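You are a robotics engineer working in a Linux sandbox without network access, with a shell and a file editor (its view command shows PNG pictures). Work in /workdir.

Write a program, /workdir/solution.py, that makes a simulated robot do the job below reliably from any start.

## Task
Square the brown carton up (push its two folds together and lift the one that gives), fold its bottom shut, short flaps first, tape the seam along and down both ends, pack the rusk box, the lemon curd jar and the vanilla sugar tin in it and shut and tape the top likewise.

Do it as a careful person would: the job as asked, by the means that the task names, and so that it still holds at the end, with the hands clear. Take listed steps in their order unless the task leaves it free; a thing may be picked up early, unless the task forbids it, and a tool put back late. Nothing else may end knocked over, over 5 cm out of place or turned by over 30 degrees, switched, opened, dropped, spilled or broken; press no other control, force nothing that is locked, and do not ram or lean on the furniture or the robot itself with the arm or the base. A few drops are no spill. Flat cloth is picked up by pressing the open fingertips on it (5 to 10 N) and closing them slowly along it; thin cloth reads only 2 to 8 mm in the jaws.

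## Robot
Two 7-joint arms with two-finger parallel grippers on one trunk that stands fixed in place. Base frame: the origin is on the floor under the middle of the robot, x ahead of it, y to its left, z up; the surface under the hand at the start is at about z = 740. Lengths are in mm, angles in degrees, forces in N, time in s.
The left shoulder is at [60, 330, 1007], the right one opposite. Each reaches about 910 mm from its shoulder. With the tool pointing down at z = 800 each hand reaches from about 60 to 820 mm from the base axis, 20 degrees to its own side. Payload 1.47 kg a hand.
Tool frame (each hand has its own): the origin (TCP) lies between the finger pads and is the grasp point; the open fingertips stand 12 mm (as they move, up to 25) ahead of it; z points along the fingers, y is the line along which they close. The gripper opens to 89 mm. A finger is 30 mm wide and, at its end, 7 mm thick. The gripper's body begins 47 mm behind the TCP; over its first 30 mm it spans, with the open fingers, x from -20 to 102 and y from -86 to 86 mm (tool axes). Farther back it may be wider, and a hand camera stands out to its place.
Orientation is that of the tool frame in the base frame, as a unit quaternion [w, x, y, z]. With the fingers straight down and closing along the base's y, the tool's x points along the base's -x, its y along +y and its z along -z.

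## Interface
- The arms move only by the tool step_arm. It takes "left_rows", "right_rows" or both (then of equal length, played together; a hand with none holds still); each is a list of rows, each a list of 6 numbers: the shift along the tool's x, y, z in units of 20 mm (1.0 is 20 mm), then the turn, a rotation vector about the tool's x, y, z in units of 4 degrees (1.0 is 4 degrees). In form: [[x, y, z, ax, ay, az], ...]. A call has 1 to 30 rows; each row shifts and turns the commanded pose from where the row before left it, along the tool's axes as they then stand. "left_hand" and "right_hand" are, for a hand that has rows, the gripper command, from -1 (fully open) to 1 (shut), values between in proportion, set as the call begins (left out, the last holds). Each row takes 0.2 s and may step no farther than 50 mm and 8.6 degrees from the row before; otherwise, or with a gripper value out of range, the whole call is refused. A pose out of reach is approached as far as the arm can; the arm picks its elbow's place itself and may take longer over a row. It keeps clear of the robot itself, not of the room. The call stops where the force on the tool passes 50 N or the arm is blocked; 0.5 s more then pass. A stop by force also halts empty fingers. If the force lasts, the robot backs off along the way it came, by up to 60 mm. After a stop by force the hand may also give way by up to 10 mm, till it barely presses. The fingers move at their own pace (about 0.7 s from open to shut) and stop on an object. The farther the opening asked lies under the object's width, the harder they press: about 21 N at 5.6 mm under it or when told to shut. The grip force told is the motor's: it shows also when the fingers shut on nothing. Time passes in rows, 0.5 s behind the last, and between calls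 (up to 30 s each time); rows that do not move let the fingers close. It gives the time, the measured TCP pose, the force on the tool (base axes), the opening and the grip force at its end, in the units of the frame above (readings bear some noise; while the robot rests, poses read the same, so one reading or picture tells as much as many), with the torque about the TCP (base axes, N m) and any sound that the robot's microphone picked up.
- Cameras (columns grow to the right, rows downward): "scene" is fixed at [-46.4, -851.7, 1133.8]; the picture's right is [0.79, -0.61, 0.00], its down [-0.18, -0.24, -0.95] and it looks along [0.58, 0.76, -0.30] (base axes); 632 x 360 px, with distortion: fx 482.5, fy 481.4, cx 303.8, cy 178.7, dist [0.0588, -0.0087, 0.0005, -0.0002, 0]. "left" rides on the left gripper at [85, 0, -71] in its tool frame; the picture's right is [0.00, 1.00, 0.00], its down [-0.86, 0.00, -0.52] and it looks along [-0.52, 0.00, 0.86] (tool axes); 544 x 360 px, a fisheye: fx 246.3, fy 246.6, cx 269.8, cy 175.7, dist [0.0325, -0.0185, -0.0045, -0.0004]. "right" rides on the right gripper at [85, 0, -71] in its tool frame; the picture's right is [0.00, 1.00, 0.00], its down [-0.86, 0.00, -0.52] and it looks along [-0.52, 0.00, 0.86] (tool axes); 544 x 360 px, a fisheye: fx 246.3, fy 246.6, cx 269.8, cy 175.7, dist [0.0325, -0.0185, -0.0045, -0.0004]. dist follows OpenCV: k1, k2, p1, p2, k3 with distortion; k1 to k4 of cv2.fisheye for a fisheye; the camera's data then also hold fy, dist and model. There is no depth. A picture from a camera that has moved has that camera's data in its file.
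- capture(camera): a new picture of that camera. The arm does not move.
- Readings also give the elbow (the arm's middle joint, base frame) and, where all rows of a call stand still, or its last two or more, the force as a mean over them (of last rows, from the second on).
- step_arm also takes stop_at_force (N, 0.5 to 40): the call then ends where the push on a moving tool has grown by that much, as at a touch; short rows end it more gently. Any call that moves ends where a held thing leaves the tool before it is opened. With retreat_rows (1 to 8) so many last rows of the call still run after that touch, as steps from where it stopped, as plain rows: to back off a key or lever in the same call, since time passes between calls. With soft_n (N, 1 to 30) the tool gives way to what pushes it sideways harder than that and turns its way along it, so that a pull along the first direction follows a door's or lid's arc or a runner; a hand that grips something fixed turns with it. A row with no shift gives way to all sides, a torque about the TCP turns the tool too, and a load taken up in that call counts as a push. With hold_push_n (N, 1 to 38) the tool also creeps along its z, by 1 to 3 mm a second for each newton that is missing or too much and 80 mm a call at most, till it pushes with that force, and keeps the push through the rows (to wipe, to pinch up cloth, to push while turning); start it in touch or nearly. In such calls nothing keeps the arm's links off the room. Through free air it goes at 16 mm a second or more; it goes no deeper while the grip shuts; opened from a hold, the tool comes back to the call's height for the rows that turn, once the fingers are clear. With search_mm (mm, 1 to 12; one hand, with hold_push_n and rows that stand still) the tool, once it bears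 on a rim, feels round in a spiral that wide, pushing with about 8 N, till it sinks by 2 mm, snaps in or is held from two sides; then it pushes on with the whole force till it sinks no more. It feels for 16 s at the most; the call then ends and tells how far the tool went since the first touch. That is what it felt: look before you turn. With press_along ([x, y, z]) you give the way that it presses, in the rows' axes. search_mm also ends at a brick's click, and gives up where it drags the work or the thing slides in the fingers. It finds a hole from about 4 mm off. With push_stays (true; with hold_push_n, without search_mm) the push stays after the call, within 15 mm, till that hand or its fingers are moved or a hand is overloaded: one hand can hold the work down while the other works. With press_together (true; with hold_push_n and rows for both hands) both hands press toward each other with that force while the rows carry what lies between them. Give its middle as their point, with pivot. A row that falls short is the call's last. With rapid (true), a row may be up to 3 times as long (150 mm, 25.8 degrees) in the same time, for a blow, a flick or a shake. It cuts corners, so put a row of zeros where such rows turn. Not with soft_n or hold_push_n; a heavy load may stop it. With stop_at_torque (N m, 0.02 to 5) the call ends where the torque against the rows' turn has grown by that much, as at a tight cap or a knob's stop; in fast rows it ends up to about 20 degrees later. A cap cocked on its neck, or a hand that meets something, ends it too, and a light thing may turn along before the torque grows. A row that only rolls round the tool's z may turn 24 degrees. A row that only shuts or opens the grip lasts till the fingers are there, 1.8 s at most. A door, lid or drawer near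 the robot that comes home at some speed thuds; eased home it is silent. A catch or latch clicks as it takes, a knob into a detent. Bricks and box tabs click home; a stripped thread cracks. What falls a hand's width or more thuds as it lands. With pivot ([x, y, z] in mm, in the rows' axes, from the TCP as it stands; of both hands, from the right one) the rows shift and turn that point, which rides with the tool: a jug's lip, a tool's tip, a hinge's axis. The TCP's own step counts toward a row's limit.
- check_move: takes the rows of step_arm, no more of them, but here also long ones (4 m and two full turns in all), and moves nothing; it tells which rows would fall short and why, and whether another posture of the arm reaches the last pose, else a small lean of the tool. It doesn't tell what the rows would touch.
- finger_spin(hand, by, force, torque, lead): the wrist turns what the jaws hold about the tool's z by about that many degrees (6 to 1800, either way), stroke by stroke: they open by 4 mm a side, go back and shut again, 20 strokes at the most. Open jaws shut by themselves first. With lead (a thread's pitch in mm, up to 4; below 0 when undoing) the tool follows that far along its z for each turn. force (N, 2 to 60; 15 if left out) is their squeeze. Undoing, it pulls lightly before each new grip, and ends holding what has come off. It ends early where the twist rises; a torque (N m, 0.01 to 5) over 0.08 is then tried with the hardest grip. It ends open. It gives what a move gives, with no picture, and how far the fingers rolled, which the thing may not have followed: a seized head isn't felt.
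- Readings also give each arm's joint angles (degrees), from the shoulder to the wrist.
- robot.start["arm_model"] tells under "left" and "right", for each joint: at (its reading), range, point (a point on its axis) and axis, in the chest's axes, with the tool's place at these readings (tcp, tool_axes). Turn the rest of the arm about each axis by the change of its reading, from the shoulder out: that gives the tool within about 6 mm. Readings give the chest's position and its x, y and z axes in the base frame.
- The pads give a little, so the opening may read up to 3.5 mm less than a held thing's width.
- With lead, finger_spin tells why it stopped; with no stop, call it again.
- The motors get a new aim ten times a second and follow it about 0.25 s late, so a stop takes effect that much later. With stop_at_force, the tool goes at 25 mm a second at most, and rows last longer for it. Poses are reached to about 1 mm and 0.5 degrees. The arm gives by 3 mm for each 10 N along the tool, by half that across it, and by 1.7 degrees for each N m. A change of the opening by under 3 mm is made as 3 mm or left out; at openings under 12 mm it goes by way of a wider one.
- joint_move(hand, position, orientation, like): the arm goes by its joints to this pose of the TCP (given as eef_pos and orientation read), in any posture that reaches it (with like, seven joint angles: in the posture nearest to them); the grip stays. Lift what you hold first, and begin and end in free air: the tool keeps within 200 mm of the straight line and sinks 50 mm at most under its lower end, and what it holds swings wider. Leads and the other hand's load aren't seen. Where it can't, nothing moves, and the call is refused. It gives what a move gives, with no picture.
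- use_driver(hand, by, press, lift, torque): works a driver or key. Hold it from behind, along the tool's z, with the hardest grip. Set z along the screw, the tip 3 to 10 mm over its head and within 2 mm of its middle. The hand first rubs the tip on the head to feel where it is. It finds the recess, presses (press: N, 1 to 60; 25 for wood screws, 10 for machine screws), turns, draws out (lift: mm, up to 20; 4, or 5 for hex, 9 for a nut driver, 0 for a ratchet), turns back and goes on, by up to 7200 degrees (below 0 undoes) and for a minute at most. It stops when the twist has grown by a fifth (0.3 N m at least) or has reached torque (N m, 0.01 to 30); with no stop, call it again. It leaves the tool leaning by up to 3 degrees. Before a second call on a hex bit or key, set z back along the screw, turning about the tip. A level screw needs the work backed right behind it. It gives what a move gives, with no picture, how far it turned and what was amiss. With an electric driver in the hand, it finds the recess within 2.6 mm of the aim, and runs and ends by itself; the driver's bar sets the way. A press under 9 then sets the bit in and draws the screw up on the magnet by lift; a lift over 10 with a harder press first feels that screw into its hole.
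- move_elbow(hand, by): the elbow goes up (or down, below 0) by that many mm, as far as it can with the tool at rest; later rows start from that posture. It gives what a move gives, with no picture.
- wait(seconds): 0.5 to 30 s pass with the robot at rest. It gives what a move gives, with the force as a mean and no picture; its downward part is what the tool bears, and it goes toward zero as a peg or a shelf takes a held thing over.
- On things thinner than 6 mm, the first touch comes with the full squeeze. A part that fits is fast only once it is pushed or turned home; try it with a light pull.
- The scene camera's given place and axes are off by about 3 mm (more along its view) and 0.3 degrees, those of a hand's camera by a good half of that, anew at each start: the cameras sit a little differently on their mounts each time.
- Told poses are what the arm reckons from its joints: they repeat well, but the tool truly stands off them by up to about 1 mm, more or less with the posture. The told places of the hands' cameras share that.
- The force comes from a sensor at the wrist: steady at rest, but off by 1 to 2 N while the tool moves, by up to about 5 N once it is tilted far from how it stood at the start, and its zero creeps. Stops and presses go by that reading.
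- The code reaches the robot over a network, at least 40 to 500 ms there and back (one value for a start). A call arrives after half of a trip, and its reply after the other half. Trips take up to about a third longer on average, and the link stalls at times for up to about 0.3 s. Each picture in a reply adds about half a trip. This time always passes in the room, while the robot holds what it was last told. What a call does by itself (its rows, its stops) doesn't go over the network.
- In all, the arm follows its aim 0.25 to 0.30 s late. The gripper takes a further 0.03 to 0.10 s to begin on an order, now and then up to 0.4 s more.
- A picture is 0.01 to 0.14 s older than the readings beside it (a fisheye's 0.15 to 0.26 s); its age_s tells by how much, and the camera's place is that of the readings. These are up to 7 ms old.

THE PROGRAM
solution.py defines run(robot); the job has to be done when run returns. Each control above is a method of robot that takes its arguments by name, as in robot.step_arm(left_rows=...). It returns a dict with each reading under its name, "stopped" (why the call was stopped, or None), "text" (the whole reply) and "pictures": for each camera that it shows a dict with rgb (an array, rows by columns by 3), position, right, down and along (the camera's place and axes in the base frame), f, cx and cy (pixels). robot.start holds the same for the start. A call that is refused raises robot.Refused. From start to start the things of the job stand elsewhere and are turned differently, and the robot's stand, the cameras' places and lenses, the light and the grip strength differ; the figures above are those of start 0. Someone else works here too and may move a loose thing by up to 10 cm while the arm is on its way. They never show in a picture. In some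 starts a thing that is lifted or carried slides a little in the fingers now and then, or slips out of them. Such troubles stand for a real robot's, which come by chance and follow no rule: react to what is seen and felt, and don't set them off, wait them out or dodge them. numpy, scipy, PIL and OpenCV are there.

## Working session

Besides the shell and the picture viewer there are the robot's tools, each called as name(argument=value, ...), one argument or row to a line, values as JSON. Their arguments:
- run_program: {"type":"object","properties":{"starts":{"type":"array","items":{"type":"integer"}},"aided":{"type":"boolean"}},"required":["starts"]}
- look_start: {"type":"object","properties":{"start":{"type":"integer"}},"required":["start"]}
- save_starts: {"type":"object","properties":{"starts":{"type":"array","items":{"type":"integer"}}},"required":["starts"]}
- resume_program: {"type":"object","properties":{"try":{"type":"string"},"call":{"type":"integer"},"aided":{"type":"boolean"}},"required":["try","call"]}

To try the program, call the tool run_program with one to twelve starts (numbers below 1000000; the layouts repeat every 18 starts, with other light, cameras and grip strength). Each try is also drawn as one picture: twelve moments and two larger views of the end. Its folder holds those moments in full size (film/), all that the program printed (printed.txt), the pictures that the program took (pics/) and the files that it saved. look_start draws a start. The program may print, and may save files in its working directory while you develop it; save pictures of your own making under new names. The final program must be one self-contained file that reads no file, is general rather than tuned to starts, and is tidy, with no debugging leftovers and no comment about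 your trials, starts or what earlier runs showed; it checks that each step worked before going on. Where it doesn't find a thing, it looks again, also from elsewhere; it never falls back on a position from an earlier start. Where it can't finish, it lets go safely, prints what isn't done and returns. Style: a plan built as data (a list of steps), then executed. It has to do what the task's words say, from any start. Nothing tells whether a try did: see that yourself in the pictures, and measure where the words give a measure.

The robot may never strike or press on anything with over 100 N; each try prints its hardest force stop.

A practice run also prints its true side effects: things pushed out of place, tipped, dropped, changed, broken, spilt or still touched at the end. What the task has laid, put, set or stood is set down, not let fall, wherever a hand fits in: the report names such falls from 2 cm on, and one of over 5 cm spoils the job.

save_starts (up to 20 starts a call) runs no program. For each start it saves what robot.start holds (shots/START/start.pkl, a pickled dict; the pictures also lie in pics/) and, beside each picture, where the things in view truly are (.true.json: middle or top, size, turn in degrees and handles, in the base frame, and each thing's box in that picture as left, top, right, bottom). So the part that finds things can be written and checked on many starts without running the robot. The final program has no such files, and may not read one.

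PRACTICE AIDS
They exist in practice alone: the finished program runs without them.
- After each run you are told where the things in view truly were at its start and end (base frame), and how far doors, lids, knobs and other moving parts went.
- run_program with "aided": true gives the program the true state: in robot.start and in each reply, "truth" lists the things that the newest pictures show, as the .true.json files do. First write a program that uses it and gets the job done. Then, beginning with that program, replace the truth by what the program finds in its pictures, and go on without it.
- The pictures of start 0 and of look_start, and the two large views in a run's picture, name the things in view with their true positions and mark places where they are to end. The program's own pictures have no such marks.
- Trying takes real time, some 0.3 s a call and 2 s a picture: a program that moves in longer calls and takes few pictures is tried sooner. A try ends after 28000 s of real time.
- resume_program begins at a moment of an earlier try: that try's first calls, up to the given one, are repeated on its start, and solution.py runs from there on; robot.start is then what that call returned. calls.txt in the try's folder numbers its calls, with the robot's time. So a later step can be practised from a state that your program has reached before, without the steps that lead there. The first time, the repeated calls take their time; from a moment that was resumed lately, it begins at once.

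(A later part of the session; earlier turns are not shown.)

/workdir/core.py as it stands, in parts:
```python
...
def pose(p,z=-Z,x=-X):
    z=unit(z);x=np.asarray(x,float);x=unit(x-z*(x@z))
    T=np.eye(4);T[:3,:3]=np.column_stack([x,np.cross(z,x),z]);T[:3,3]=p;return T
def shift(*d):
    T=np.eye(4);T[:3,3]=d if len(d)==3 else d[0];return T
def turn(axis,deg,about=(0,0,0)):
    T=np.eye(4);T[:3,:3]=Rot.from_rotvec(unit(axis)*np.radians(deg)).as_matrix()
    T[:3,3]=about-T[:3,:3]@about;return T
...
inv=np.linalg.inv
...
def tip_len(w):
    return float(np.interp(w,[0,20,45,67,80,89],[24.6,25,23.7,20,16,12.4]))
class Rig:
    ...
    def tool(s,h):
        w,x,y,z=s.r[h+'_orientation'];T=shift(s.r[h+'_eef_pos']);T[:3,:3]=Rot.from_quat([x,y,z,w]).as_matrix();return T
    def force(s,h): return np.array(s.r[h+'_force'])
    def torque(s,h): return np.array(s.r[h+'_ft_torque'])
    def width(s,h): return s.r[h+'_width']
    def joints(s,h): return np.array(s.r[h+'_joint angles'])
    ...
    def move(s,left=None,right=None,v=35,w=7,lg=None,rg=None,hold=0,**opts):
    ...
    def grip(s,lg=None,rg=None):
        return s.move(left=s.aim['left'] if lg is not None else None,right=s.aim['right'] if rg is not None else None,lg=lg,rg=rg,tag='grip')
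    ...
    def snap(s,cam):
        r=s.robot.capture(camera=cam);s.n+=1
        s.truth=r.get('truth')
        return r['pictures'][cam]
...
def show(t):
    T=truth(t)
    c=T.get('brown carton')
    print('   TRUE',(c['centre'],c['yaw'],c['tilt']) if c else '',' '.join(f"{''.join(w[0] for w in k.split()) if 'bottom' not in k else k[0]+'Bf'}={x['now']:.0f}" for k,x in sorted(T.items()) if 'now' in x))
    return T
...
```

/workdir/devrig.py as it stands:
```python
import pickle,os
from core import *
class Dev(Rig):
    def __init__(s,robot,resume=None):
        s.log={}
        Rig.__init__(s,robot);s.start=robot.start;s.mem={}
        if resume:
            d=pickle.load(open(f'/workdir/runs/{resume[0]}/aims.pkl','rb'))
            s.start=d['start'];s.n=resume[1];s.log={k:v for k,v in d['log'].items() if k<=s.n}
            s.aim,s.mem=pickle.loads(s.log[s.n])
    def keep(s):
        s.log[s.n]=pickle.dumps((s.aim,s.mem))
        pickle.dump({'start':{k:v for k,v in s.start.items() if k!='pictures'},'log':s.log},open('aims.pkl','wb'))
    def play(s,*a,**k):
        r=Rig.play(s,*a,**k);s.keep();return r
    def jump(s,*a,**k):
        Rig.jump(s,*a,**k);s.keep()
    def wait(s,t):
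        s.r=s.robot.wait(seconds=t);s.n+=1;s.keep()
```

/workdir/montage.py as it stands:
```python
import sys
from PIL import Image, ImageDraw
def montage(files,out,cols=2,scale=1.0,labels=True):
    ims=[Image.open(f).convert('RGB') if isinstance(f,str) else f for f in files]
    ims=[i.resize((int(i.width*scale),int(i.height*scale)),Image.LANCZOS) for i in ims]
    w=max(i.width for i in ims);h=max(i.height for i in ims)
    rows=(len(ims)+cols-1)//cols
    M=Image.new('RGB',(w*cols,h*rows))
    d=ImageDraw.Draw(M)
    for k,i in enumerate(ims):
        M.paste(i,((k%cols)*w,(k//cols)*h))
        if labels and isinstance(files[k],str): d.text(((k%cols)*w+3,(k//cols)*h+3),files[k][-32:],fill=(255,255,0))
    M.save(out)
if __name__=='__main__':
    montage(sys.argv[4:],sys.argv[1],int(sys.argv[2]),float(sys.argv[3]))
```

resume_program(
  try="024_start3",
  call=84,
  aided=true,
)

```text
start 3: the program ran to its end; ended at 198 s after 24 calls; force stops 0; side effects: none; picture: runs/026_start3/film.png
truly, at the start (base frame, mm): brown carton middle [421.0, -54.0, 742.0], turned -94.0 degrees; rusk box middle [457.0, 310.0, 770.0], turned -50.0 degrees; brown carton inside top [376.0, -51.0, 818.0], turned -94.0 degrees; lemon curd jar middle [379.0, 264.0, 772.0], turned -53.0 degrees; vanilla sugar tin middle [319.0, 193.0, 770.0], turned -53.0 degrees; brown carton back wall middle [411.0, -204.0, 751.0], turned to 178.0 degrees (shut 90.0, open 0.0); brown carton back top flap middle [499.0, -209.0, 751.0], turned to 0.0 degrees (shut 90.0, open 0.0); brown carton front top flap middle [509.0, -60.0, 742.0], turned to 0.0 degrees (shut 90.0, open 0.0); brown carton left wall middle [423.0, -19.0, 748.0], turned to 2.0 degrees (shut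 90.0, open 0.0); brown carton left top flap middle [508.0, -25.0, 748.0], turned to 0.0 degrees (shut 90.0, open 0.0); brown carton back bottom flap middle [322.0, -198.0, 751.0], turned to 0.0 degrees (shut 90.0, open 0.0); gift board middle [385.0, 256.0, 745.0], turned -53.0 degrees; brown carton front bottom flap middle [332.0, -48.0, 742.0], turned to 0.0 degrees (shut 90.0, open 0.0); brown carton left bottom flap middle [338.0, -13.0, 748.0], turned to 0.0 degrees (shut 90.0, open 0.0); red tape gun middle [416.0, -454.0, 769.0], turned 15.0 degrees; carton leaflet middle [736.0, 146.0, 873.0], turned -97.0 degrees
truly, at the end (base frame, mm): brown carton middle [375.0, -163.0, 866.0], turned -53.0 degrees; rusk box middle [457.0, 310.0, 770.0], turned -50.0 degrees; brown carton inside top [436.0, -117.0, 911.0], turned -53.0 degrees; lemon curd jar middle [379.0, 264.0, 772.0], turned -53.0 degrees; vanilla sugar tin middle [319.0, 193.0, 770.0], turned -53.0 degrees; brown carton back bottom flap middle [479.0, -93.0, 944.0], turned to 45.8 degrees (shut 90.0, open 0.0); brown carton left bottom flap middle [392.0, -62.0, 908.0], turned to 97.7 degrees (shut 90.0, open 0.0); brown carton front bottom flap middle [397.0, -146.0, 943.0], turned to 47.0 degrees (shut 90.0, open 0.0); brown carton left wall middle [371.0, -30.0, 866.0], turned to 87.4 degrees (shut 90.0, open 0.0); brown carton back wall middle [501.0, -76.0, 866.0], turned to 92.6 degrees (shut 90.0, open 0.0); brown carton right bottom flap middle [484.0, -178.0, 907.0], turned to 98.8 degrees (shut 90.0, open 0.0); red tape gun middle [449.0, -418.0, 769.0], turned -19.0 degrees; brown carton right wall middle [505.0, -209.0, 866.0], turned to 87.4 degrees (shut 90.0, open 0.0); brown carton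 left top flap middle [371.0, -30.0, 782.0], turned to 0.0 degrees (shut 90.0, open 0.0); brown carton back top flap middle [501.0, -76.0, 778.0], turned to 0.6 degrees (shut 90.0, open 0.0); checked napkin middle [525.0, -694.0, 758.0], its own corners [[562.0, -661.0, 741.0], [621.0, -752.0, 741.0], [537.0, -791.0, 741.0], [395.0, -585.0, 741.0]], 28% lying open
truly, parts that move: brown carton back wall turns from 90 (shut) to 0 (open) degrees: 178 at the start, 90.8 to 178 on the way, 92.6 at the end; brown carton back top flap turns from 90 (shut) to 0 (open) degrees: 0 at the start, 0 to 1 on the way, 0.6 at the end; brown carton front top flap turns from 90 (shut) to 0 (open) degrees: 0 at the start, -0.3 to 0.5 on the way, 0.5 at the end; brown carton left wall turns from 90 (shut) to 0 (open) degrees: 2 at the start, 2 to 89.2 on the way, 87.4 at the end; brown carton left top flap turns from 90 (shut) to 0 (open) degrees: 0 at the start, 0 to 0 on the way, 0 at the end; brown carton back bottom flap turns from 90 (shut) to 0 (open) degrees: 0 at the start, 0 to 89.4 on the way, 45.8 at the end; brown carton front bottom flap turns from 90 (shut) to 0 (open) degrees: 0 at the start, 0 to 90.5 on the way, 47 at the end; brown carton left bottom flap turns from 90 (shut) to 0 (open) degrees: 0 at the start, 0 to 172 on the way, 97.7 at the end
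w0.0  
   TRUE ([367.0, -157.0, 866.0], -60.0, 90) bBf=0 btf=1 bw=92 fBf=0 ftf=0 lBf=98 ltf=0 lw=88 rBf=99 rtf=-0 rw=88
#88 t167.6  l:[469.7, -50.9, 993.9] F[2.9, 4.8, 1.7] w0.0 r:[405.1, -187.3, 990.7] F[-3.5, -6.1, 1.6] w0.0  
30   TRUE ([373.0, -160.0, 866.0], -56.0, 90) bBf=24 btf=1 bw=93 fBf=25 ftf=0 lBf=98 ltf=0 lw=87 rBf=99 rtf=-0 rw=87
#90 t169.9  l:[449.7, -63.6, 979.0] F[3.3, 4.6, 3.5] w0.0 r:[425.1, -175.4, 975.6] F[-4.0, -4.3, 4.1] w0.0  
60   TRUE ([375.0, -163.0, 866.0], -53.0, 90) bBf=49 btf=1 bw=93 fBf=52 ftf=0 lBf=98 ltf=0 lw=87 rBf=99 rtf=-0 rw=87
#92 t171.9  l:[439.8, -70.9, 958.4] F[2.9, 2.5, 4.3] w0.0 r:[435.3, -168.8, 954.0] F[-2.8, -2.0, 5.2] w0.0  
85   TRUE ([375.0, -163.0, 866.0], -53.0, 90) bBf=77 bw=93 fBf=81 ftf=0 lBf=98 ltf=0 lw=87 rBf=99 rtf=-0 rw=87
#94 t173.6  l:[437.5, -72.8, 947.6] F[2.0, 1.8, 4.7] w0.0 r:[437.7, -167.3, 946.4] F[-4.1, -1.6, 11.4] w0.0  
97   TRUE ([376.0, -163.0, 866.0], -53.0, 90) bBf=89 bw=93 fBf=90 ftf=-0 lBf=98 ltf=0 lw=87 rBf=99 rtf=-0 rw=87
#96 t176.6  l:[459.7, -58.9, 987.5] F[-0.6, 0.2, -0.4] w0.0 r:[412.9, -181.4, 985.5] F[0.3, -0.7, -0.2] w0.0  
40   TRUE ([375.0, -163.0, 866.0], -53.0, 90) bBf=46 btf=1 bw=93 fBf=47 ftf=0 lBf=98 ltf=0 lw=87 rBf=99 rtf=-0 rw=87
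#98 t179.2  l:[428.5, -6.3, 1086.8] F[-0.4, -0.1, -0.5] w0.0 r:[442.4, -233.7, 1085.4] F[0.4, -0.7, -0.4] w0.0  
free   TRUE ([375.0, -163.0, 866.0], -53.0, 90) bBf=46 btf=1 bw=93 fBf=47 ftf=0 lBf=98 ltf=0 lw=87 rBf=99 rtf=-0 rw=87
#100 t183.2 jump r:[369.4, -438.2, 969.4] F[0.5, 0.1, -0.1] w0.0  
     [ -5.9 -63.4 -34.8 176.7  -0.4  24.2 -43.7]
#101 t184.5 grip r:[369.4, -438.2, 969.4] F[0.4, 0.3, 0.1] w40.0  
#102 t186.9  r:[369.3, -438.9, 784.6] F[0.2, 0.1, 0.4] w40.0  
#103 t189.8  r:[368.8, -438.9, 767.6] F[-0.9, -0.5, 2.8] w40.0 stopped in row 11 (right hand): the force on the tool changed by as mu 
[-0.05  0.26  0.02] [  68.5  -42.7 -127.8  176.6  -22.2  -37.   -61.8]
#104 t191.2 grip r:[369.1, -438.5, 768.4] F[-0.8, 0.1, 4.0] w22.0  
[[   0.69    0.      0.72 -196.23]
 [   0.     -1.      0.     33.24]
 [   0.72    0.     -0.69   -1.1 ]
 [   0.      0.      0.      1.  ]]
#105 t193.6  r:[369.2, -438.9, 827.8] F[0.5, 0.2, -4.0] w22.0  
#106 t195.6  r:[393.7, -478.7, 954.7] F[0.0, -0.3, -0.8] w0.0 stopped in row 8 (right hand): the held thing left the tool; the comma 
#107 t197.4  r:[409.3, -497.7, 1018.3] F[-0.3, 0.1, -0.6] w0.0  
   TRUE ([375.0, -163.0, 866.0], -53.0, 90) bBf=46 btf=1 bw=93 fBf=47 lBf=98 ltf=0 lw=87 rBf=99 rw=87
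```

```bash
cd /workdir
tail -14 runs/026_start3/calls.txt | cut -c1-200
```

```text
95 173.8 s capture
96 176.6 s step_arm
97 176.8 s capture
98 179.2 s step_arm
99 179.5 s capture
100 183.2 s joint_move
101 184.5 s step_arm
102 186.9 s step_arm
103 189.8 s step_arm
104 191.2 s step_arm
105 193.6 s step_arm
106 195.6 s step_arm
107 197.4 s step_arm
108 197.6 s capture
```

View /workdir/runs/026_start3/film.png

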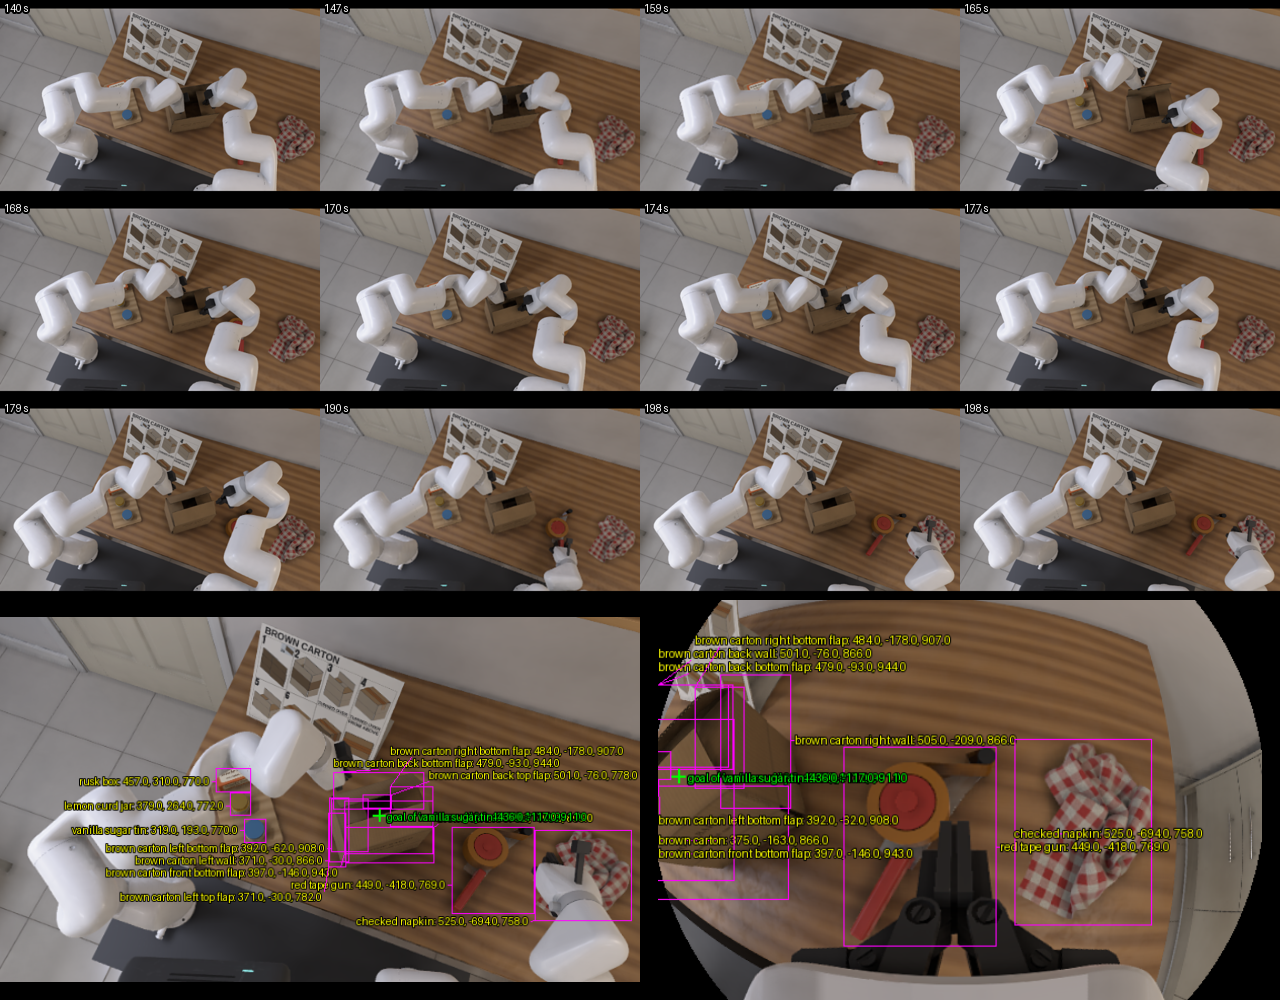

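```bash
cd /workdir; cat > solution.py <<'E'
import sys,time; sys.path.insert(0,'/workdir')
from devrig import *
def run(robot):
    g=Dev(robot,('026_start3',107))
    def st(tag='',cam='scene'):
        g.snap(cam);print(tag,end='');return show(g.truth)
    F=shift(438,-119.5,919.5)@turn(Z,-53.2);g.mem['F']=F
    u,v=F[:3,0],F[:3,1]
    G=shift(449,-418,769.5)@turn(Z,-19)@shift(141.5,-50.5,0)
    a=np.radians(47)
    H=pose([-196,33,0],[np.sin(a),0,-np.cos(a)],X)
    g.move(right=shift(0,0,100)@G@H,rg=40)
    g.move(right=shift(0,0,15)@G@H,v=25)
    g.move(right=shift(0,0,-8)@G@H,v=2,stop_at_force=4);print(g.torque('right'),g.joints('right'))
    g.grip(rg=0)
    H=inv(G)@g.tool('right');g.mem['H']=H;print(H.round(2))
    g.move(right=shift(0,0,60)@G@H,v=8)
    g.move(right=shift(40,0,200)@G@H,v=20)
    def gun(s,h,phi):
        a=np.radians(phi);x=-(Z*np.cos(a)-X*np.sin(a))
        return F@pose([-s,0,h],-Y,x)@H
    def hold(uu,h,w=60,vv=0,lean=35):
        b=np.radians(lean);T=pose([0,0,0],[np.sin(b),0,-np.cos(b)],-X)
        T[:3,3]=np.array([uu,vv,h])-T[:3,:3]@[15,0,tip_len(w)]
        return F@T
    g.move(right=gun(-200,20,10),v=20,w=5);print(g.joints('right'))
    g.move(left=hold(-80,80),lg=60)
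    g.move(left=hold(-80,3),v=8,hold=1);st()
    g.move(left=hold(-80,-8),v=3,hold=1);st()
    g.move(right=gun(-140,-48,10),v=15)
    g.snap('right')
E
```

```text
(no output)
```

resume_program(
  try="026_start3",
  call=107,
  aided=true,
)

```text
start 3: the program ran to its end; ended at 230 s after 14 calls; force stops 0; side effects: carton back bottom is still touched; carton front bottom is still touched; picture: runs/027_start3/film.png
truly, at the start (base frame, mm): brown carton middle [421.0, -54.0, 742.0], turned -94.0 degrees; rusk box middle [457.0, 310.0, 770.0], turned -50.0 degrees; brown carton inside top [376.0, -51.0, 818.0], turned -94.0 degrees; lemon curd jar middle [379.0, 264.0, 772.0], turned -53.0 degrees; vanilla sugar tin middle [319.0, 193.0, 770.0], turned -53.0 degrees; brown carton back wall middle [411.0, -204.0, 751.0], turned to 178.0 degrees (shut 90.0, open 0.0); brown carton back top flap middle [499.0, -209.0, 751.0], turned to 0.0 degrees (shut 90.0, open 0.0); brown carton front top flap middle [509.0, -60.0, 742.0], turned to 0.0 degrees (shut 90.0, open 0.0); brown carton left wall middle [423.0, -19.0, 748.0], turned to 2.0 degrees (shut 90.0, open 0.0); brown carton left top flap middle [508.0, -25.0, 748.0], turned to 0.0 degrees (shut 90.0, open 0.0); brown carton back bottom flap middle [322.0, -198.0, 751.0], turned to 0.0 degrees (shut 90.0, open 0.0); gift board middle [385.0, 256.0, 745.0], turned -53.0 degrees; brown carton front bottom flap middle [332.0, -48.0, 742.0], turned to 0.0 degrees (shut 90.0, open 0.0); brown carton left bottom flap middle [338.0, -13.0, 748.0], turned to 0.0 degrees (shut 90.0, open 0.0); red tape gun middle [416.0, -454.0, 769.0], turned 15.0 degrees; carton leaflet middle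 [736.0, 146.0, 873.0], turned -97.0 degrees
truly, at the end (base frame, mm): brown carton middle [375.0, -163.0, 866.0], turned -53.0 degrees; rusk box middle [457.0, 310.0, 770.0], turned -50.0 degrees; brown carton inside top [436.0, -117.0, 911.0], turned -53.0 degrees; lemon curd jar middle [379.0, 264.0, 772.0], turned -53.0 degrees; vanilla sugar tin middle [319.0, 193.0, 770.0], turned -53.0 degrees; brown carton left bottom flap middle [392.0, -62.0, 908.0], turned to 97.7 degrees (shut 90.0, open 0.0); brown carton left wall middle [371.0, -30.0, 866.0], turned to 87.4 degrees (shut 90.0, open 0.0); brown carton front bottom flap middle [405.0, -140.0, 918.0], turned to 88.3 degrees (shut 90.0, open 0.0); brown carton back bottom flap middle [471.0, -99.0, 919.0], turned to 87.7 degrees (shut 90.0, open 0.0); brown carton back wall middle [501.0, -76.0, 866.0], turned to 92.6 degrees (shut 90.0, open 0.0); brown carton right bottom flap middle [484.0, -178.0, 907.0], turned to 98.8 degrees (shut 90.0, open 0.0); brown carton left top flap middle [371.0, -30.0, 782.0], turned to 0.0 degrees (shut 90.0, open 0.0); brown carton front top flap middle [375.0, -163.0, 778.0], turned to 0.6 degrees (shut 90.0, open 0.0); brown carton right wall middle [505.0, -209.0, 866.0], turned to 87.4 degrees (shut 90.0, open 0.0); brown carton right top flap middle [505.0, -209.0, 782.0], turned to -0.0 degrees (shut 90.0, open 0.0); gift board middle [385.0, 256.0, 745.0], turned -53.0 degrees
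truly, parts that move: brown carton back wall turns from 90 (shut) to 0 (open) degrees: 178 at the start, 91.5 to 178 on the way, 92.6 at the end; brown carton back top flap turns from 90 (shut) to 0 (open) degrees: 0 at the start, 0 to 1.4 on the way, 0.6 at the end; brown carton front top flap turns from 90 (shut) to 0 (open) degrees: 0 at the start, -0.3 to 0.6 on the way, 0.6 at the end; brown carton left wall turns from 90 (shut) to 0 (open) degrees: 2 at the start, 2 to 88.5 on the way, 87.4 at the end; brown carton left top flap turns from 90 (shut) to 0 (open) degrees: 0 at the start, 0 to 0 on the way, 0 at the end; brown carton back bottom flap turns from 90 (shut) to 0 (open) degrees: 0 at the start, 0 to 89.4 on the way, 87.7 at the end; brown carton front bottom flap turns from 90 (shut) to 0 (open) degrees: 0 at the start, 0 to 90.5 on the way, 88.3 at the end; brown carton left bottom flap turns from 90 (shut) to 0 (open) degrees: 0 at the start, 0 to 97.8 on the way, 97.7 at the end
#108 t200.1  r:[404.7, -436.8, 931.4] F[0.2, 0.4, 0.5] w40.0  
   SHORT right 66.3 0.1 [-25.9 -37.6  -2.7 179.4 -33.9  -9.8  26.1]
#109 t201.2  r:[401.8, -431.1, 892.4] F[0.3, 0.7, 0.2] w40.0  
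   SHORT right 109.3 0.1 [-51.2 -27.2  23.7 181.1 -34.  -28.   31.1]
#110 t207.9  r:[401.9, -431.1, 892.2] F[0.3, 0.5, 0.6] w40.0  
   SHORT right 58.9 0.1 [-51.4 -27.1  24.1 181.1 -33.5 -28.2  30.8]
[-0.03  0.08 -0.06] [-51.4 -27.1  24.1 181.1 -33.5 -28.2  30.8]
#111 t209.3 grip r:[401.9, -431.1, 892.2] F[0.1, 0.4, 0.8] w0.0  
[[   0.68    0.      0.73 -181.77]
 [   0.     -1.      0.     22.78]
 [   0.73   -0.     -0.68  122.7 ]
 [   0.      0.      0.      1.  ]]
#112 t211.6  r:[401.6, -431.9, 952.3] F[-0.1, 0.5, 0.6] w0.0  
#113 t213.9  r:[441.5, -431.4, 1092.4] F[0.0, 0.4, 0.6] w0.0  
#114 t220.1  r:[453.2, -346.5, 1122.1] F[0.2, -0.1, 0.0] w0.0  
[  1.9 -44.3 -11.8 144.7  23.1  43.9 117.9]
#115 t221.5  l:[390.6, -53.0, 1026.3] F[-0.5, 0.4, 0.0] w60.1  
#116 t224.5  l:[393.0, -54.8, 954.7] F[0.0, -0.1, 8.1] w61.2  
   TRUE ([375.0, -163.0, 866.0], -53.0, 90) bBf=76 bw=93 fBf=78 ftf=1 lBf=98 ltf=0 lw=87 rBf=99 rtf=-0 rw=87
#118 t226.6  l:[393.3, -55.5, 945.2] F[-0.2, 0.1, 9.5] w62.0  
   TRUE ([375.0, -163.0, 866.0], -53.0, 90) bBf=87 bw=93 fBf=87 ftf=1 lBf=98 ltf=0 lw=87 rBf=99 rtf=-0 rw=87
#120 t229.2  r:[417.8, -298.4, 1054.0] F[0.0, -0.2, 0.1] w0.0
```

```bash
cd /workdir
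python - <<'E'
s=open('/workdir/solution.py').read()
s=s.replace("""    g.move(right=shift(0,0,100)@G@H,rg=40)
""","""    V=pose([-196,33,0],-Z,X)
    g.move(right=shift(0,0,100)@G@V,rg=40);g.move(right=G@V,v=15);g.grip(rg=0)
    G=shift(690,-470,769.5)@turn(Z,10)@shift(141.5,-50.5,0)
    g.move(right=shift(0,0,1)@G@V,v=15,w=3);g.grip(rg=40)
    g.move(right=shift(0,0,25)@G@V);g.move(right=shift(0,0,25)@G@H);g.snap('right');print([t for t in g.truth if 'gun' in t['name']])
""").replace("shift(40,0,200)@G@H","shift(-60,0,200)@G@H").replace("hold(-80,-8)","hold(-80,-11)")
open('/workdir/solution.py','w').write(s)
E
```

```text
(no output)
```

resume_program(
  try="026_start3",
  call=107,
  aided=true,
)

```text
start 3: the program ran to its end; ended at 242 s after 22 calls; force stops 0; side effects: carton back bottom is still touched; carton front bottom is still touched; picture: runs/028_start3/film.png
truly, at the start (base frame, mm): brown carton middle [421.0, -54.0, 742.0], turned -94.0 degrees; rusk box middle [457.0, 310.0, 770.0], turned -50.0 degrees; brown carton inside top [376.0, -51.0, 818.0], turned -94.0 degrees; lemon curd jar middle [379.0, 264.0, 772.0], turned -53.0 degrees; vanilla sugar tin middle [319.0, 193.0, 770.0], turned -53.0 degrees; brown carton back wall middle [411.0, -204.0, 751.0], turned to 178.0 degrees (shut 90.0, open 0.0); brown carton back top flap middle [499.0, -209.0, 751.0], turned to 0.0 degrees (shut 90.0, open 0.0); brown carton front top flap middle [509.0, -60.0, 742.0], turned to 0.0 degrees (shut 90.0, open 0.0); brown carton left wall middle [423.0, -19.0, 748.0], turned to 2.0 degrees (shut 90.0, open 0.0); brown carton left top flap middle [508.0, -25.0, 748.0], turned to 0.0 degrees (shut 90.0, open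 0.0); brown carton back bottom flap middle [322.0, -198.0, 751.0], turned to 0.0 degrees (shut 90.0, open 0.0); gift board middle [385.0, 256.0, 745.0], turned -53.0 degrees; brown carton front bottom flap middle [332.0, -48.0, 742.0], turned to 0.0 degrees (shut 90.0, open 0.0); brown carton left bottom flap middle [338.0, -13.0, 748.0], turned to 0.0 degrees (shut 90.0, open 0.0); red tape gun middle [416.0, -454.0, 769.0], turned 15.0 degrees; carton leaflet middle [736.0, 146.0, 873.0], turned -97.0 degrees
truly, at the end (base frame, mm): brown carton middle [375.0, -163.0, 866.0], turned -53.0 degrees; rusk box middle [457.0, 310.0, 770.0], turned -50.0 degrees; brown carton inside top [436.0, -117.0, 911.0], turned -53.0 degrees; lemon curd jar middle [379.0, 264.0, 772.0], turned -53.0 degrees; vanilla sugar tin middle [319.0, 193.0, 770.0], turned -53.0 degrees; brown carton left bottom flap middle [392.0, -62.0, 908.0], turned to 97.7 degrees (shut 90.0, open 0.0); brown carton left wall middle [371.0, -30.0, 866.0], turned to 87.4 degrees (shut 90.0, open 0.0); brown carton front bottom flap middle [405.0, -140.0, 917.0], turned to 90.5 degrees (shut 90.0, open 0.0); brown carton back bottom flap middle [471.0, -99.0, 917.0], turned to 90.5 degrees (shut 90.0, open 0.0); brown carton back wall middle [501.0, -76.0, 866.0], turned to 92.6 degrees (shut 90.0, open 0.0); brown carton right bottom flap middle [484.0, -178.0, 907.0], turned to 98.8 degrees (shut 90.0, open 0.0); brown carton left top flap middle [371.0, -30.0, 782.0], turned to 0.0 degrees (shut 90.0, open 0.0); brown carton front top flap middle [375.0, -163.0, 778.0], turned to 0.5 degrees (shut 90.0, open 0.0); brown carton back top flap middle [501.0, -76.0, 778.0], turned to 0.6 degrees (shut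 90.0, open 0.0); brown carton right wall middle [505.0, -209.0, 866.0], turned to 87.4 degrees (shut 90.0, open 0.0); brown carton right top flap middle [505.0, -209.0, 782.0], turned to -0.0 degrees (shut 90.0, open 0.0)
truly, parts that move: brown carton back wall turns from 90 (shut) to 0 (open) degrees: 178 at the start, 92.6 to 178 on the way, 92.6 at the end; brown carton back top flap turns from 90 (shut) to 0 (open) degrees: 0 at the start, 0 to 0.6 on the way, 0.6 at the end; brown carton front top flap turns from 90 (shut) to 0 (open) degrees: 0 at the start, 0 to 0.5 on the way, 0.5 at the end; brown carton left wall turns from 90 (shut) to 0 (open) degrees: 2 at the start, 2 to 87.4 on the way, 87.4 at the end; brown carton left top flap turns from 90 (shut) to 0 (open) degrees: 0 at the start, 0 to 0 on the way, 0 at the end; brown carton back bottom flap turns from 90 (shut) to 0 (open) degrees: 0 at the start, 0 to 90.5 on the way, 90.5 at the end; brown carton front bottom flap turns from 90 (shut) to 0 (open) degrees: 0 at the start, 0 to 90.5 on the way, 90.5 at the end; brown carton left bottom flap turns from 90 (shut) to 0 (open) degrees: 0 at the start, 0 to 97.7 on the way, 97.7 at the end
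#108 t200.7  r:[405.1, -437.2, 932.7] F[0.1, -0.2, 0.0] w40.0  
   SHORT right 67.7 0.2 [ 20.  -23.  -34.9 141.4 -15.1  58.5  14.3]
#109 t203.8  r:[391.2, -417.4, 769.2] F[0.0, 0.1, 0.1] w40.0  
#110 t205.2 grip r:[391.3, -417.4, 769.4] F[0.1, -0.2, 0.2] w0.0  
#111 t209.5  r:[639.1, -496.6, 770.4] F[0.4, -0.6, 0.5] w0.0  
#112 t210.8 grip r:[639.0, -496.4, 770.5] F[0.1, -0.3, 0.8] w40.0  
#113 t212.0  r:[639.2, -495.7, 795.1] F[0.2, -0.1, 0.5] w40.0  
#114 t214.1  r:[638.9, -496.5, 794.8] F[0.1, 0.4, 0.3] w40.0  
[{'name': 'red tape gun', 'centre': [391.0, -630.0, 790.0], 'size': [307.0, 125.0, 58.0], 'yaw': 72.0, 'tilt': 90, 'foot_top_z': [676.0, 903.0], 'handles': [[362.0, -718.0, 772.0]]}]
#116 t215.5  r:[639.6, -496.3, 785.3] F[0.1, 0.1, 0.3] w40.0  
#117 t218.6  r:[639.2, -496.1, 767.0] F[0.2, -0.1, 0.8] w40.0 stopped in row 12 (right hand): the force on the tool changed by as mu 
[-0.01  0.07  0.02] [ -32.2   34.5   15.8  112.8  116.8   15.9 -144.9]
#118 t220.0 grip r:[639.1, -496.1, 767.2] F[-0.1, -0.1, 0.8] w0.0  
[[   0.68   -0.      0.73 -196.16]
 [   0.     -1.     -0.     33.64]
 [   0.73    0.     -0.68   -2.3 ]
 [   0.      0.      0.      1.  ]]
#119 t222.3  r:[638.4, -496.3, 826.9] F[0.4, 0.1, -0.2] w0.0  
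#120 t224.7  r:[578.6, -496.6, 967.6] F[-0.1, -0.2, 0.1] w0.0  
#121 t231.4  r:[559.1, -284.9, 1134.0] F[0.2, -0.6, -0.4] w0.0  
#122 t232.4  r:[558.8, -278.2, 1139.2] F[0.6, -0.3, -0.4] w0.0  
[-49.3 -30.5  38.9 125.6  57.2  51.7 104.5]
#123 t233.8  l:[391.4, -53.3, 1026.5] F[-0.3, 0.3, -0.7] w60.1  
#124 t236.7  l:[392.4, -55.0, 954.5] F[0.0, -0.3, 8.1] w61.6  
   TRUE ([375.0, -163.0, 866.0], -53.0, 90) bBf=76 btf=1 bw=93 fBf=78 ftf=0 lBf=98 ltf=0 lw=87 rBf=99 rtf=-0 rw=87
#126 t239.5  l:[392.5, -55.2, 942.3] F[-0.4, 0.4, 10.5] w61.6  
   TRUE ([375.0, -163.0, 866.0], -53.0, 90) bBf=90 btf=1 bw=93 fBf=90 ftf=0 lBf=98 ltf=0 lw=87 rBf=99 rtf=-0 rw=87
#128 t242.0  r:[522.3, -229.7, 1071.2] F[0.0, 0.1, -0.3] w0.0
```

View /workdir/runs/028_start3/film.png

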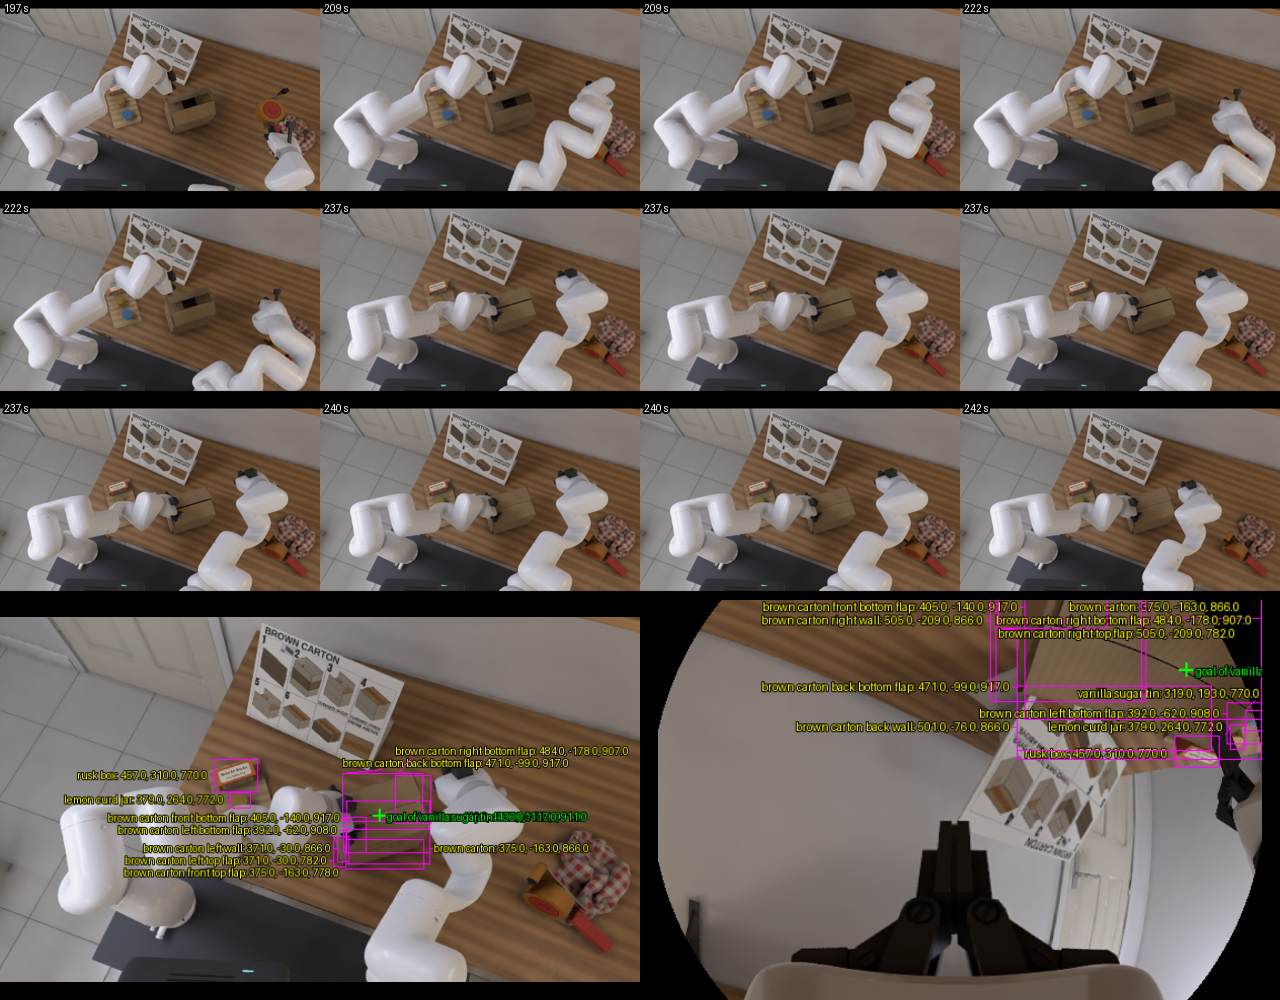

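```bash
cd /workdir
python - <<'E'
s=open('/workdir/solution.py').read()
s=s.replace("('026_start3',107)","('026_start3',98)").replace("shift(449,-418,769.5)@turn(Z,-19)","shift(420,-412,769.5)@turn(Z,10)")
s=s.replace("g.move(right=shift(0,0,100)@G@V,rg=40);","g.move(right=shift(0,0,300)@G@V,rg=40);g.move(right=shift(0,0,50)@G@V);")
s=s.replace("g.snap('right')\n","g.snap('right');g.snap('left');st()\n")
open('/workdir/solution.py','w').write(s)
E
```

```text
(no output)
```

resume_program(
  try="026_start3",
  call=98,
  aided=true,
)

```text
start 3: the program ran to its end; ended at 228 s after 26 calls; force stops 0; side effects: carton back bottom is still touched; carton front bottom is still touched; picture: runs/029_start3/film.png
truly, at the start (base frame, mm): brown carton middle [421.0, -54.0, 742.0], turned -94.0 degrees; rusk box middle [457.0, 310.0, 770.0], turned -50.0 degrees; brown carton inside top [376.0, -51.0, 818.0], turned -94.0 degrees; lemon curd jar middle [379.0, 264.0, 772.0], turned -53.0 degrees; vanilla sugar tin middle [319.0, 193.0, 770.0], turned -53.0 degrees; brown carton back wall middle [411.0, -204.0, 751.0], turned to 178.0 degrees (shut 90.0, open 0.0); brown carton back top flap middle [499.0, -209.0, 751.0], turned to 0.0 degrees (shut 90.0, open 0.0); brown carton front top flap middle [509.0, -60.0, 742.0], turned to 0.0 degrees (shut 90.0, open 0.0); brown carton left wall middle [423.0, -19.0, 748.0], turned to 2.0 degrees (shut 90.0, open 0.0); brown carton left top flap middle [508.0, -25.0, 748.0], turned to 0.0 degrees (shut 90.0, open 0.0); brown carton back bottom flap middle [322.0, -198.0, 751.0], turned to 0.0 degrees (shut 90.0, open 0.0); gift board middle [385.0, 256.0, 745.0], turned -53.0 degrees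; brown carton front bottom flap middle [332.0, -48.0, 742.0], turned to 0.0 degrees (shut 90.0, open 0.0); brown carton left bottom flap middle [338.0, -13.0, 748.0], turned to 0.0 degrees (shut 90.0, open 0.0); red tape gun middle [416.0, -454.0, 769.0], turned 15.0 degrees; carton leaflet middle [736.0, 146.0, 873.0], turned -97.0 degrees
truly, at the end (base frame, mm): brown carton middle [375.0, -163.0, 866.0], turned -53.0 degrees; rusk box middle [457.0, 310.0, 770.0], turned -50.0 degrees; brown carton inside top [436.0, -117.0, 911.0], turned -53.0 degrees; lemon curd jar middle [379.0, 264.0, 772.0], turned -53.0 degrees; vanilla sugar tin middle [319.0, 193.0, 770.0], turned -53.0 degrees; brown carton left bottom flap middle [392.0, -61.0, 908.0], turned to 97.7 degrees (shut 90.0, open 0.0); brown carton left wall middle [371.0, -30.0, 866.0], turned to 87.5 degrees (shut 90.0, open 0.0); brown carton front bottom flap middle [405.0, -140.0, 919.0], turned to 86.6 degrees (shut 90.0, open 0.0); brown carton back bottom flap middle [471.0, -99.0, 920.0], turned to 85.9 degrees (shut 90.0, open 0.0); brown carton back wall middle [501.0, -76.0, 866.0], turned to 92.5 degrees (shut 90.0, open 0.0); brown carton right bottom flap middle [484.0, -178.0, 907.0], turned to 98.8 degrees (shut 90.0, open 0.0); brown carton left top flap middle [371.0, -30.0, 782.0], turned to 0.0 degrees (shut 90.0, open 0.0); brown carton front top flap middle [375.0, -163.0, 778.0], turned to 0.4 degrees (shut 90.0, open 0.0); brown carton right wall middle [505.0, -209.0, 866.0], turned to 87.5 degrees (shut 90.0, open 0.0); brown carton right top flap middle [505.0, -209.0, 782.0], turned to -0.0 degrees (shut 90.0, open 0.0); gift board middle [385.0, 256.0, 745.0], turned -53.0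 degrees
truly, parts that move: brown carton back wall turns from 90 (shut) to 0 (open) degrees: 178 at the start, 91.5 to 178 on the way, 92.5 at the end; brown carton back top flap turns from 90 (shut) to 0 (open) degrees: 0 at the start, 0 to 1.4 on the way, 0.6 at the end; brown carton front top flap turns from 90 (shut) to 0 (open) degrees: 0 at the start, -0.3 to 0.5 on the way, 0.4 at the end; brown carton left wall turns from 90 (shut) to 0 (open) degrees: 2 at the start, 2 to 88.5 on the way, 87.5 at the end; brown carton left top flap turns from 90 (shut) to 0 (open) degrees: 0 at the start, 0 to 0 on the way, 0 at the end; brown carton back bottom flap turns from 90 (shut) to 0 (open) degrees: 0 at the start, 0 to 90.3 on the way, 85.9 at the end; brown carton front bottom flap turns from 90 (shut) to 0 (open) degrees: 0 at the start, 0 to 90.5 on the way, 86.6 at the end; brown carton left bottom flap turns from 90 (shut) to 0 (open) degrees: 0 at the start, 0 to 97.8 on the way, 97.7 at the end
#99 t182.2  r:[370.6, -439.3, 1068.0] F[0.2, -0.3, 0.4] w40.0  
#100 t184.6  r:[371.3, -438.3, 818.8] F[0.4, 0.1, 0.6] w40.0  
#101 t186.1  r:[371.0, -439.2, 769.0] F[0.3, -0.1, 0.7] w40.0  
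#102 t187.5 grip r:[371.1, -439.2, 769.5] F[0.4, 0.3, 2.2] w22.0  
#103 t192.8  r:[642.1, -496.4, 771.9] F[0.3, -0.4, -3.2] w22.0  
#104 t194.8 grip r:[642.1, -496.5, 772.0] F[0.4, -0.1, 0.7] w39.6  
#105 t195.9  r:[641.8, -496.8, 796.3] F[0.4, 0.5, 0.5] w39.6  
#106 t198.1  r:[642.1, -496.2, 795.9] F[0.1, -0.1, 0.2] w39.6  
[{'name': 'red tape gun', 'centre': [691.0, -470.0, 769.0], 'size': [307.0, 125.0, 58.0], 'yaw': 10.0, 'tilt': 0, 'foot_top_z': [740.0, 798.0], 'handles': [[602.0, -504.0, 769.0]]}]
#108 t199.3  r:[642.0, -496.5, 785.7] F[0.2, 0.1, 0.1] w39.6  
#109 t202.4  r:[641.9, -497.4, 768.4] F[1.0, -0.2, 2.3] w39.6 stopped in row 12 (right hand): the force on the tool changed by as mu 
[-0.03  0.26  0.02] [ 119.4  -48.1 -144.6  124.2  -29.2  -20.1  -22.3]
#110 t203.8 grip r:[641.8, -497.2, 768.3] F[0.7, 0.6, 3.3] w22.0  
[[   0.69    0.      0.73 -193.69]
 [   0.     -1.      0.     32.08]
 [   0.73    0.     -0.69   -1.2 ]
 [   0.      0.      0.      1.  ]]
#111 t206.1  r:[640.9, -497.1, 826.8] F[0.3, 0.1, -4.2] w22.0  
#112 t208.6  r:[578.6, -497.3, 966.1] F[0.0, 0.0, -3.9] w22.0  
#113 t215.3  r:[554.3, -285.2, 1129.3] F[0.3, -0.1, -4.4] w22.0  
#114 t216.3  r:[553.4, -278.3, 1134.8] F[0.4, -0.4, -4.1] w22.0  
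[ 24.1 -26.  -19.6 132.1  14.1  31.2 132.9]
#115 t217.8  l:[390.9, -53.8, 1025.9] F[-0.6, 0.0, -0.5] w60.1  
#116 t220.8  l:[392.8, -55.3, 954.8] F[0.0, -0.1, 7.5] w61.2  
   TRUE ([375.0, -163.0, 866.0], -53.0, 90) bBf=76 bw=93 fBf=77 ftf=0 lBf=98 ltf=0 lw=87 rBf=99 rtf=-0 rw=87
#118 t223.0  l:[392.9, -55.7, 942.4] F[-0.1, 0.5, 10.2] w62.5  
   TRUE ([375.0, -163.0, 866.0], -53.0, 90) bBf=90 bw=93 fBf=90 ftf=0 lBf=98 ltf=0 lw=87 rBf=99 rtf=-0 rw=87
#120 t225.7  r:[525.2, -237.7, 1078.1] F[0.3, -0.2, -0.1] w0.0 stopped in row 6 (right hand): the held thing left the tool; the comma 
#121 t226.8  r:[521.3, -229.0, 1067.5] F[0.3, -0.3, 0.2] w0.0  
   TRUE ([375.0, -163.0, 866.0], -53.0, 90) bBf=86 bw=92 fBf=87 ftf=0 lBf=98 ltf=0 lw=88 rBf=99 rtf=-0 rw=88
```

```bash
cd /workdir; python montage.py tmp/m.png 3 1.0 $(ls runs/029_start3/pics/1*.png | tail -6)
```

```text
(no output)
```

View /workdir/tmp/m.png

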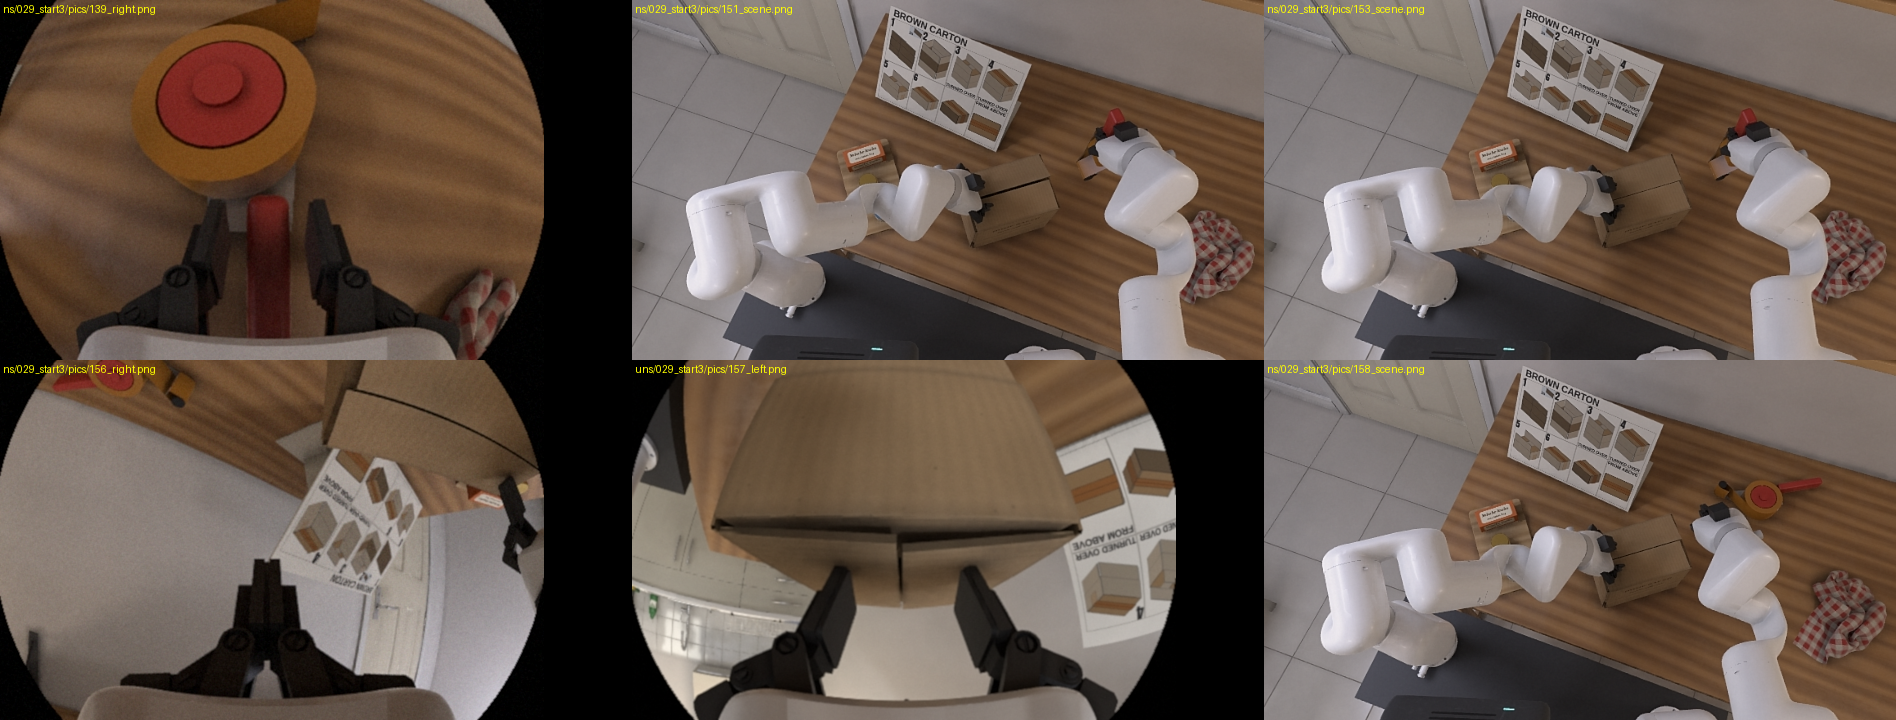

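```bash
cd /workdir
cat > tmp/hdr.py <<'E'
import sys,time; sys.path.insert(0,'/workdir')
from devrig import *
def run(robot):
    g=Dev(robot,RESUME);F=g.mem['F'];H=g.mem['H']
    def st(tag='',cam='scene'):
        g.snap(cam);print(tag,end='');T=show(g.truth);print('      ',[t for k,t in T.items() if 'tape' in k and 'gun' not in k])
    def gun(s,h,phi):
        a=np.radians(phi);x=-(Z*np.cos(a)-X*np.sin(a))
        return F@pose([-s,0,h],-Y,x)@H
    def hold(uu,h,w=60,vv=0,lean=35):
        b=np.radians(lean);T=pose([0,0,0],[np.sin(b),0,-np.cos(b)],-X)
        T[:3,3]=np.array([uu,vv,h])-T[:3,:3]@[15,0,tip_len(w)]
        return F@T
    def rep():
        G=inv(F)@g.tool('right')@inv(H);f=F[:3,:3].T@(g.force('right')-f0);l=F[:3,:3].T@g.force('left')
        print(f"#{g.n} s={-G[0,3]:.1f} v={G[1,3]:.1f} h={G[2,3]:.1f} Fs={-f[0]:.1f} Fv={f[1]:.1f} Fz={f[2]:.1f} Tv={(F[:3,1]@(g.torque('right')-t0)):.2f} w={g.width('right')} left={l.round(1)}",g.r['stopped'] or '',g.r['text'][g.r['text'].find('sound'):][:80] if 'sound' in g.r['text'] else '')
    f0=g.force('right');t0=g.torque('right');g.verbose=False
    def go(*p,v=4,w=3,hold=2):
        g.move(right=[gun(*q) for q in p],v=v,w=w,hold=hold);rep()
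        if g.width('right')<10: raise SystemExit
E
(sed "s/RESUME/('029_start3',118)/" tmp/hdr.py; cat <<'E'
    go((-135,-48,10),v=15);st(cam='right')
    go((-126,-48,10))
    go((-122,-48,10))
    go((-119,-48,10));st(cam='right')
    go((-119,-38,10))
    go((-119,-20,10))
    go((-119,-2,10));st()
    go((-117,4,10),(-113,7,10))
    go((-100,7,10))
    go((-80,7,10));st()
    go((-50,7,10))
    go((-20,7,10));st();st(cam='right');st(cam='left')
E
) > solution.py
```

```text
(no output)
```

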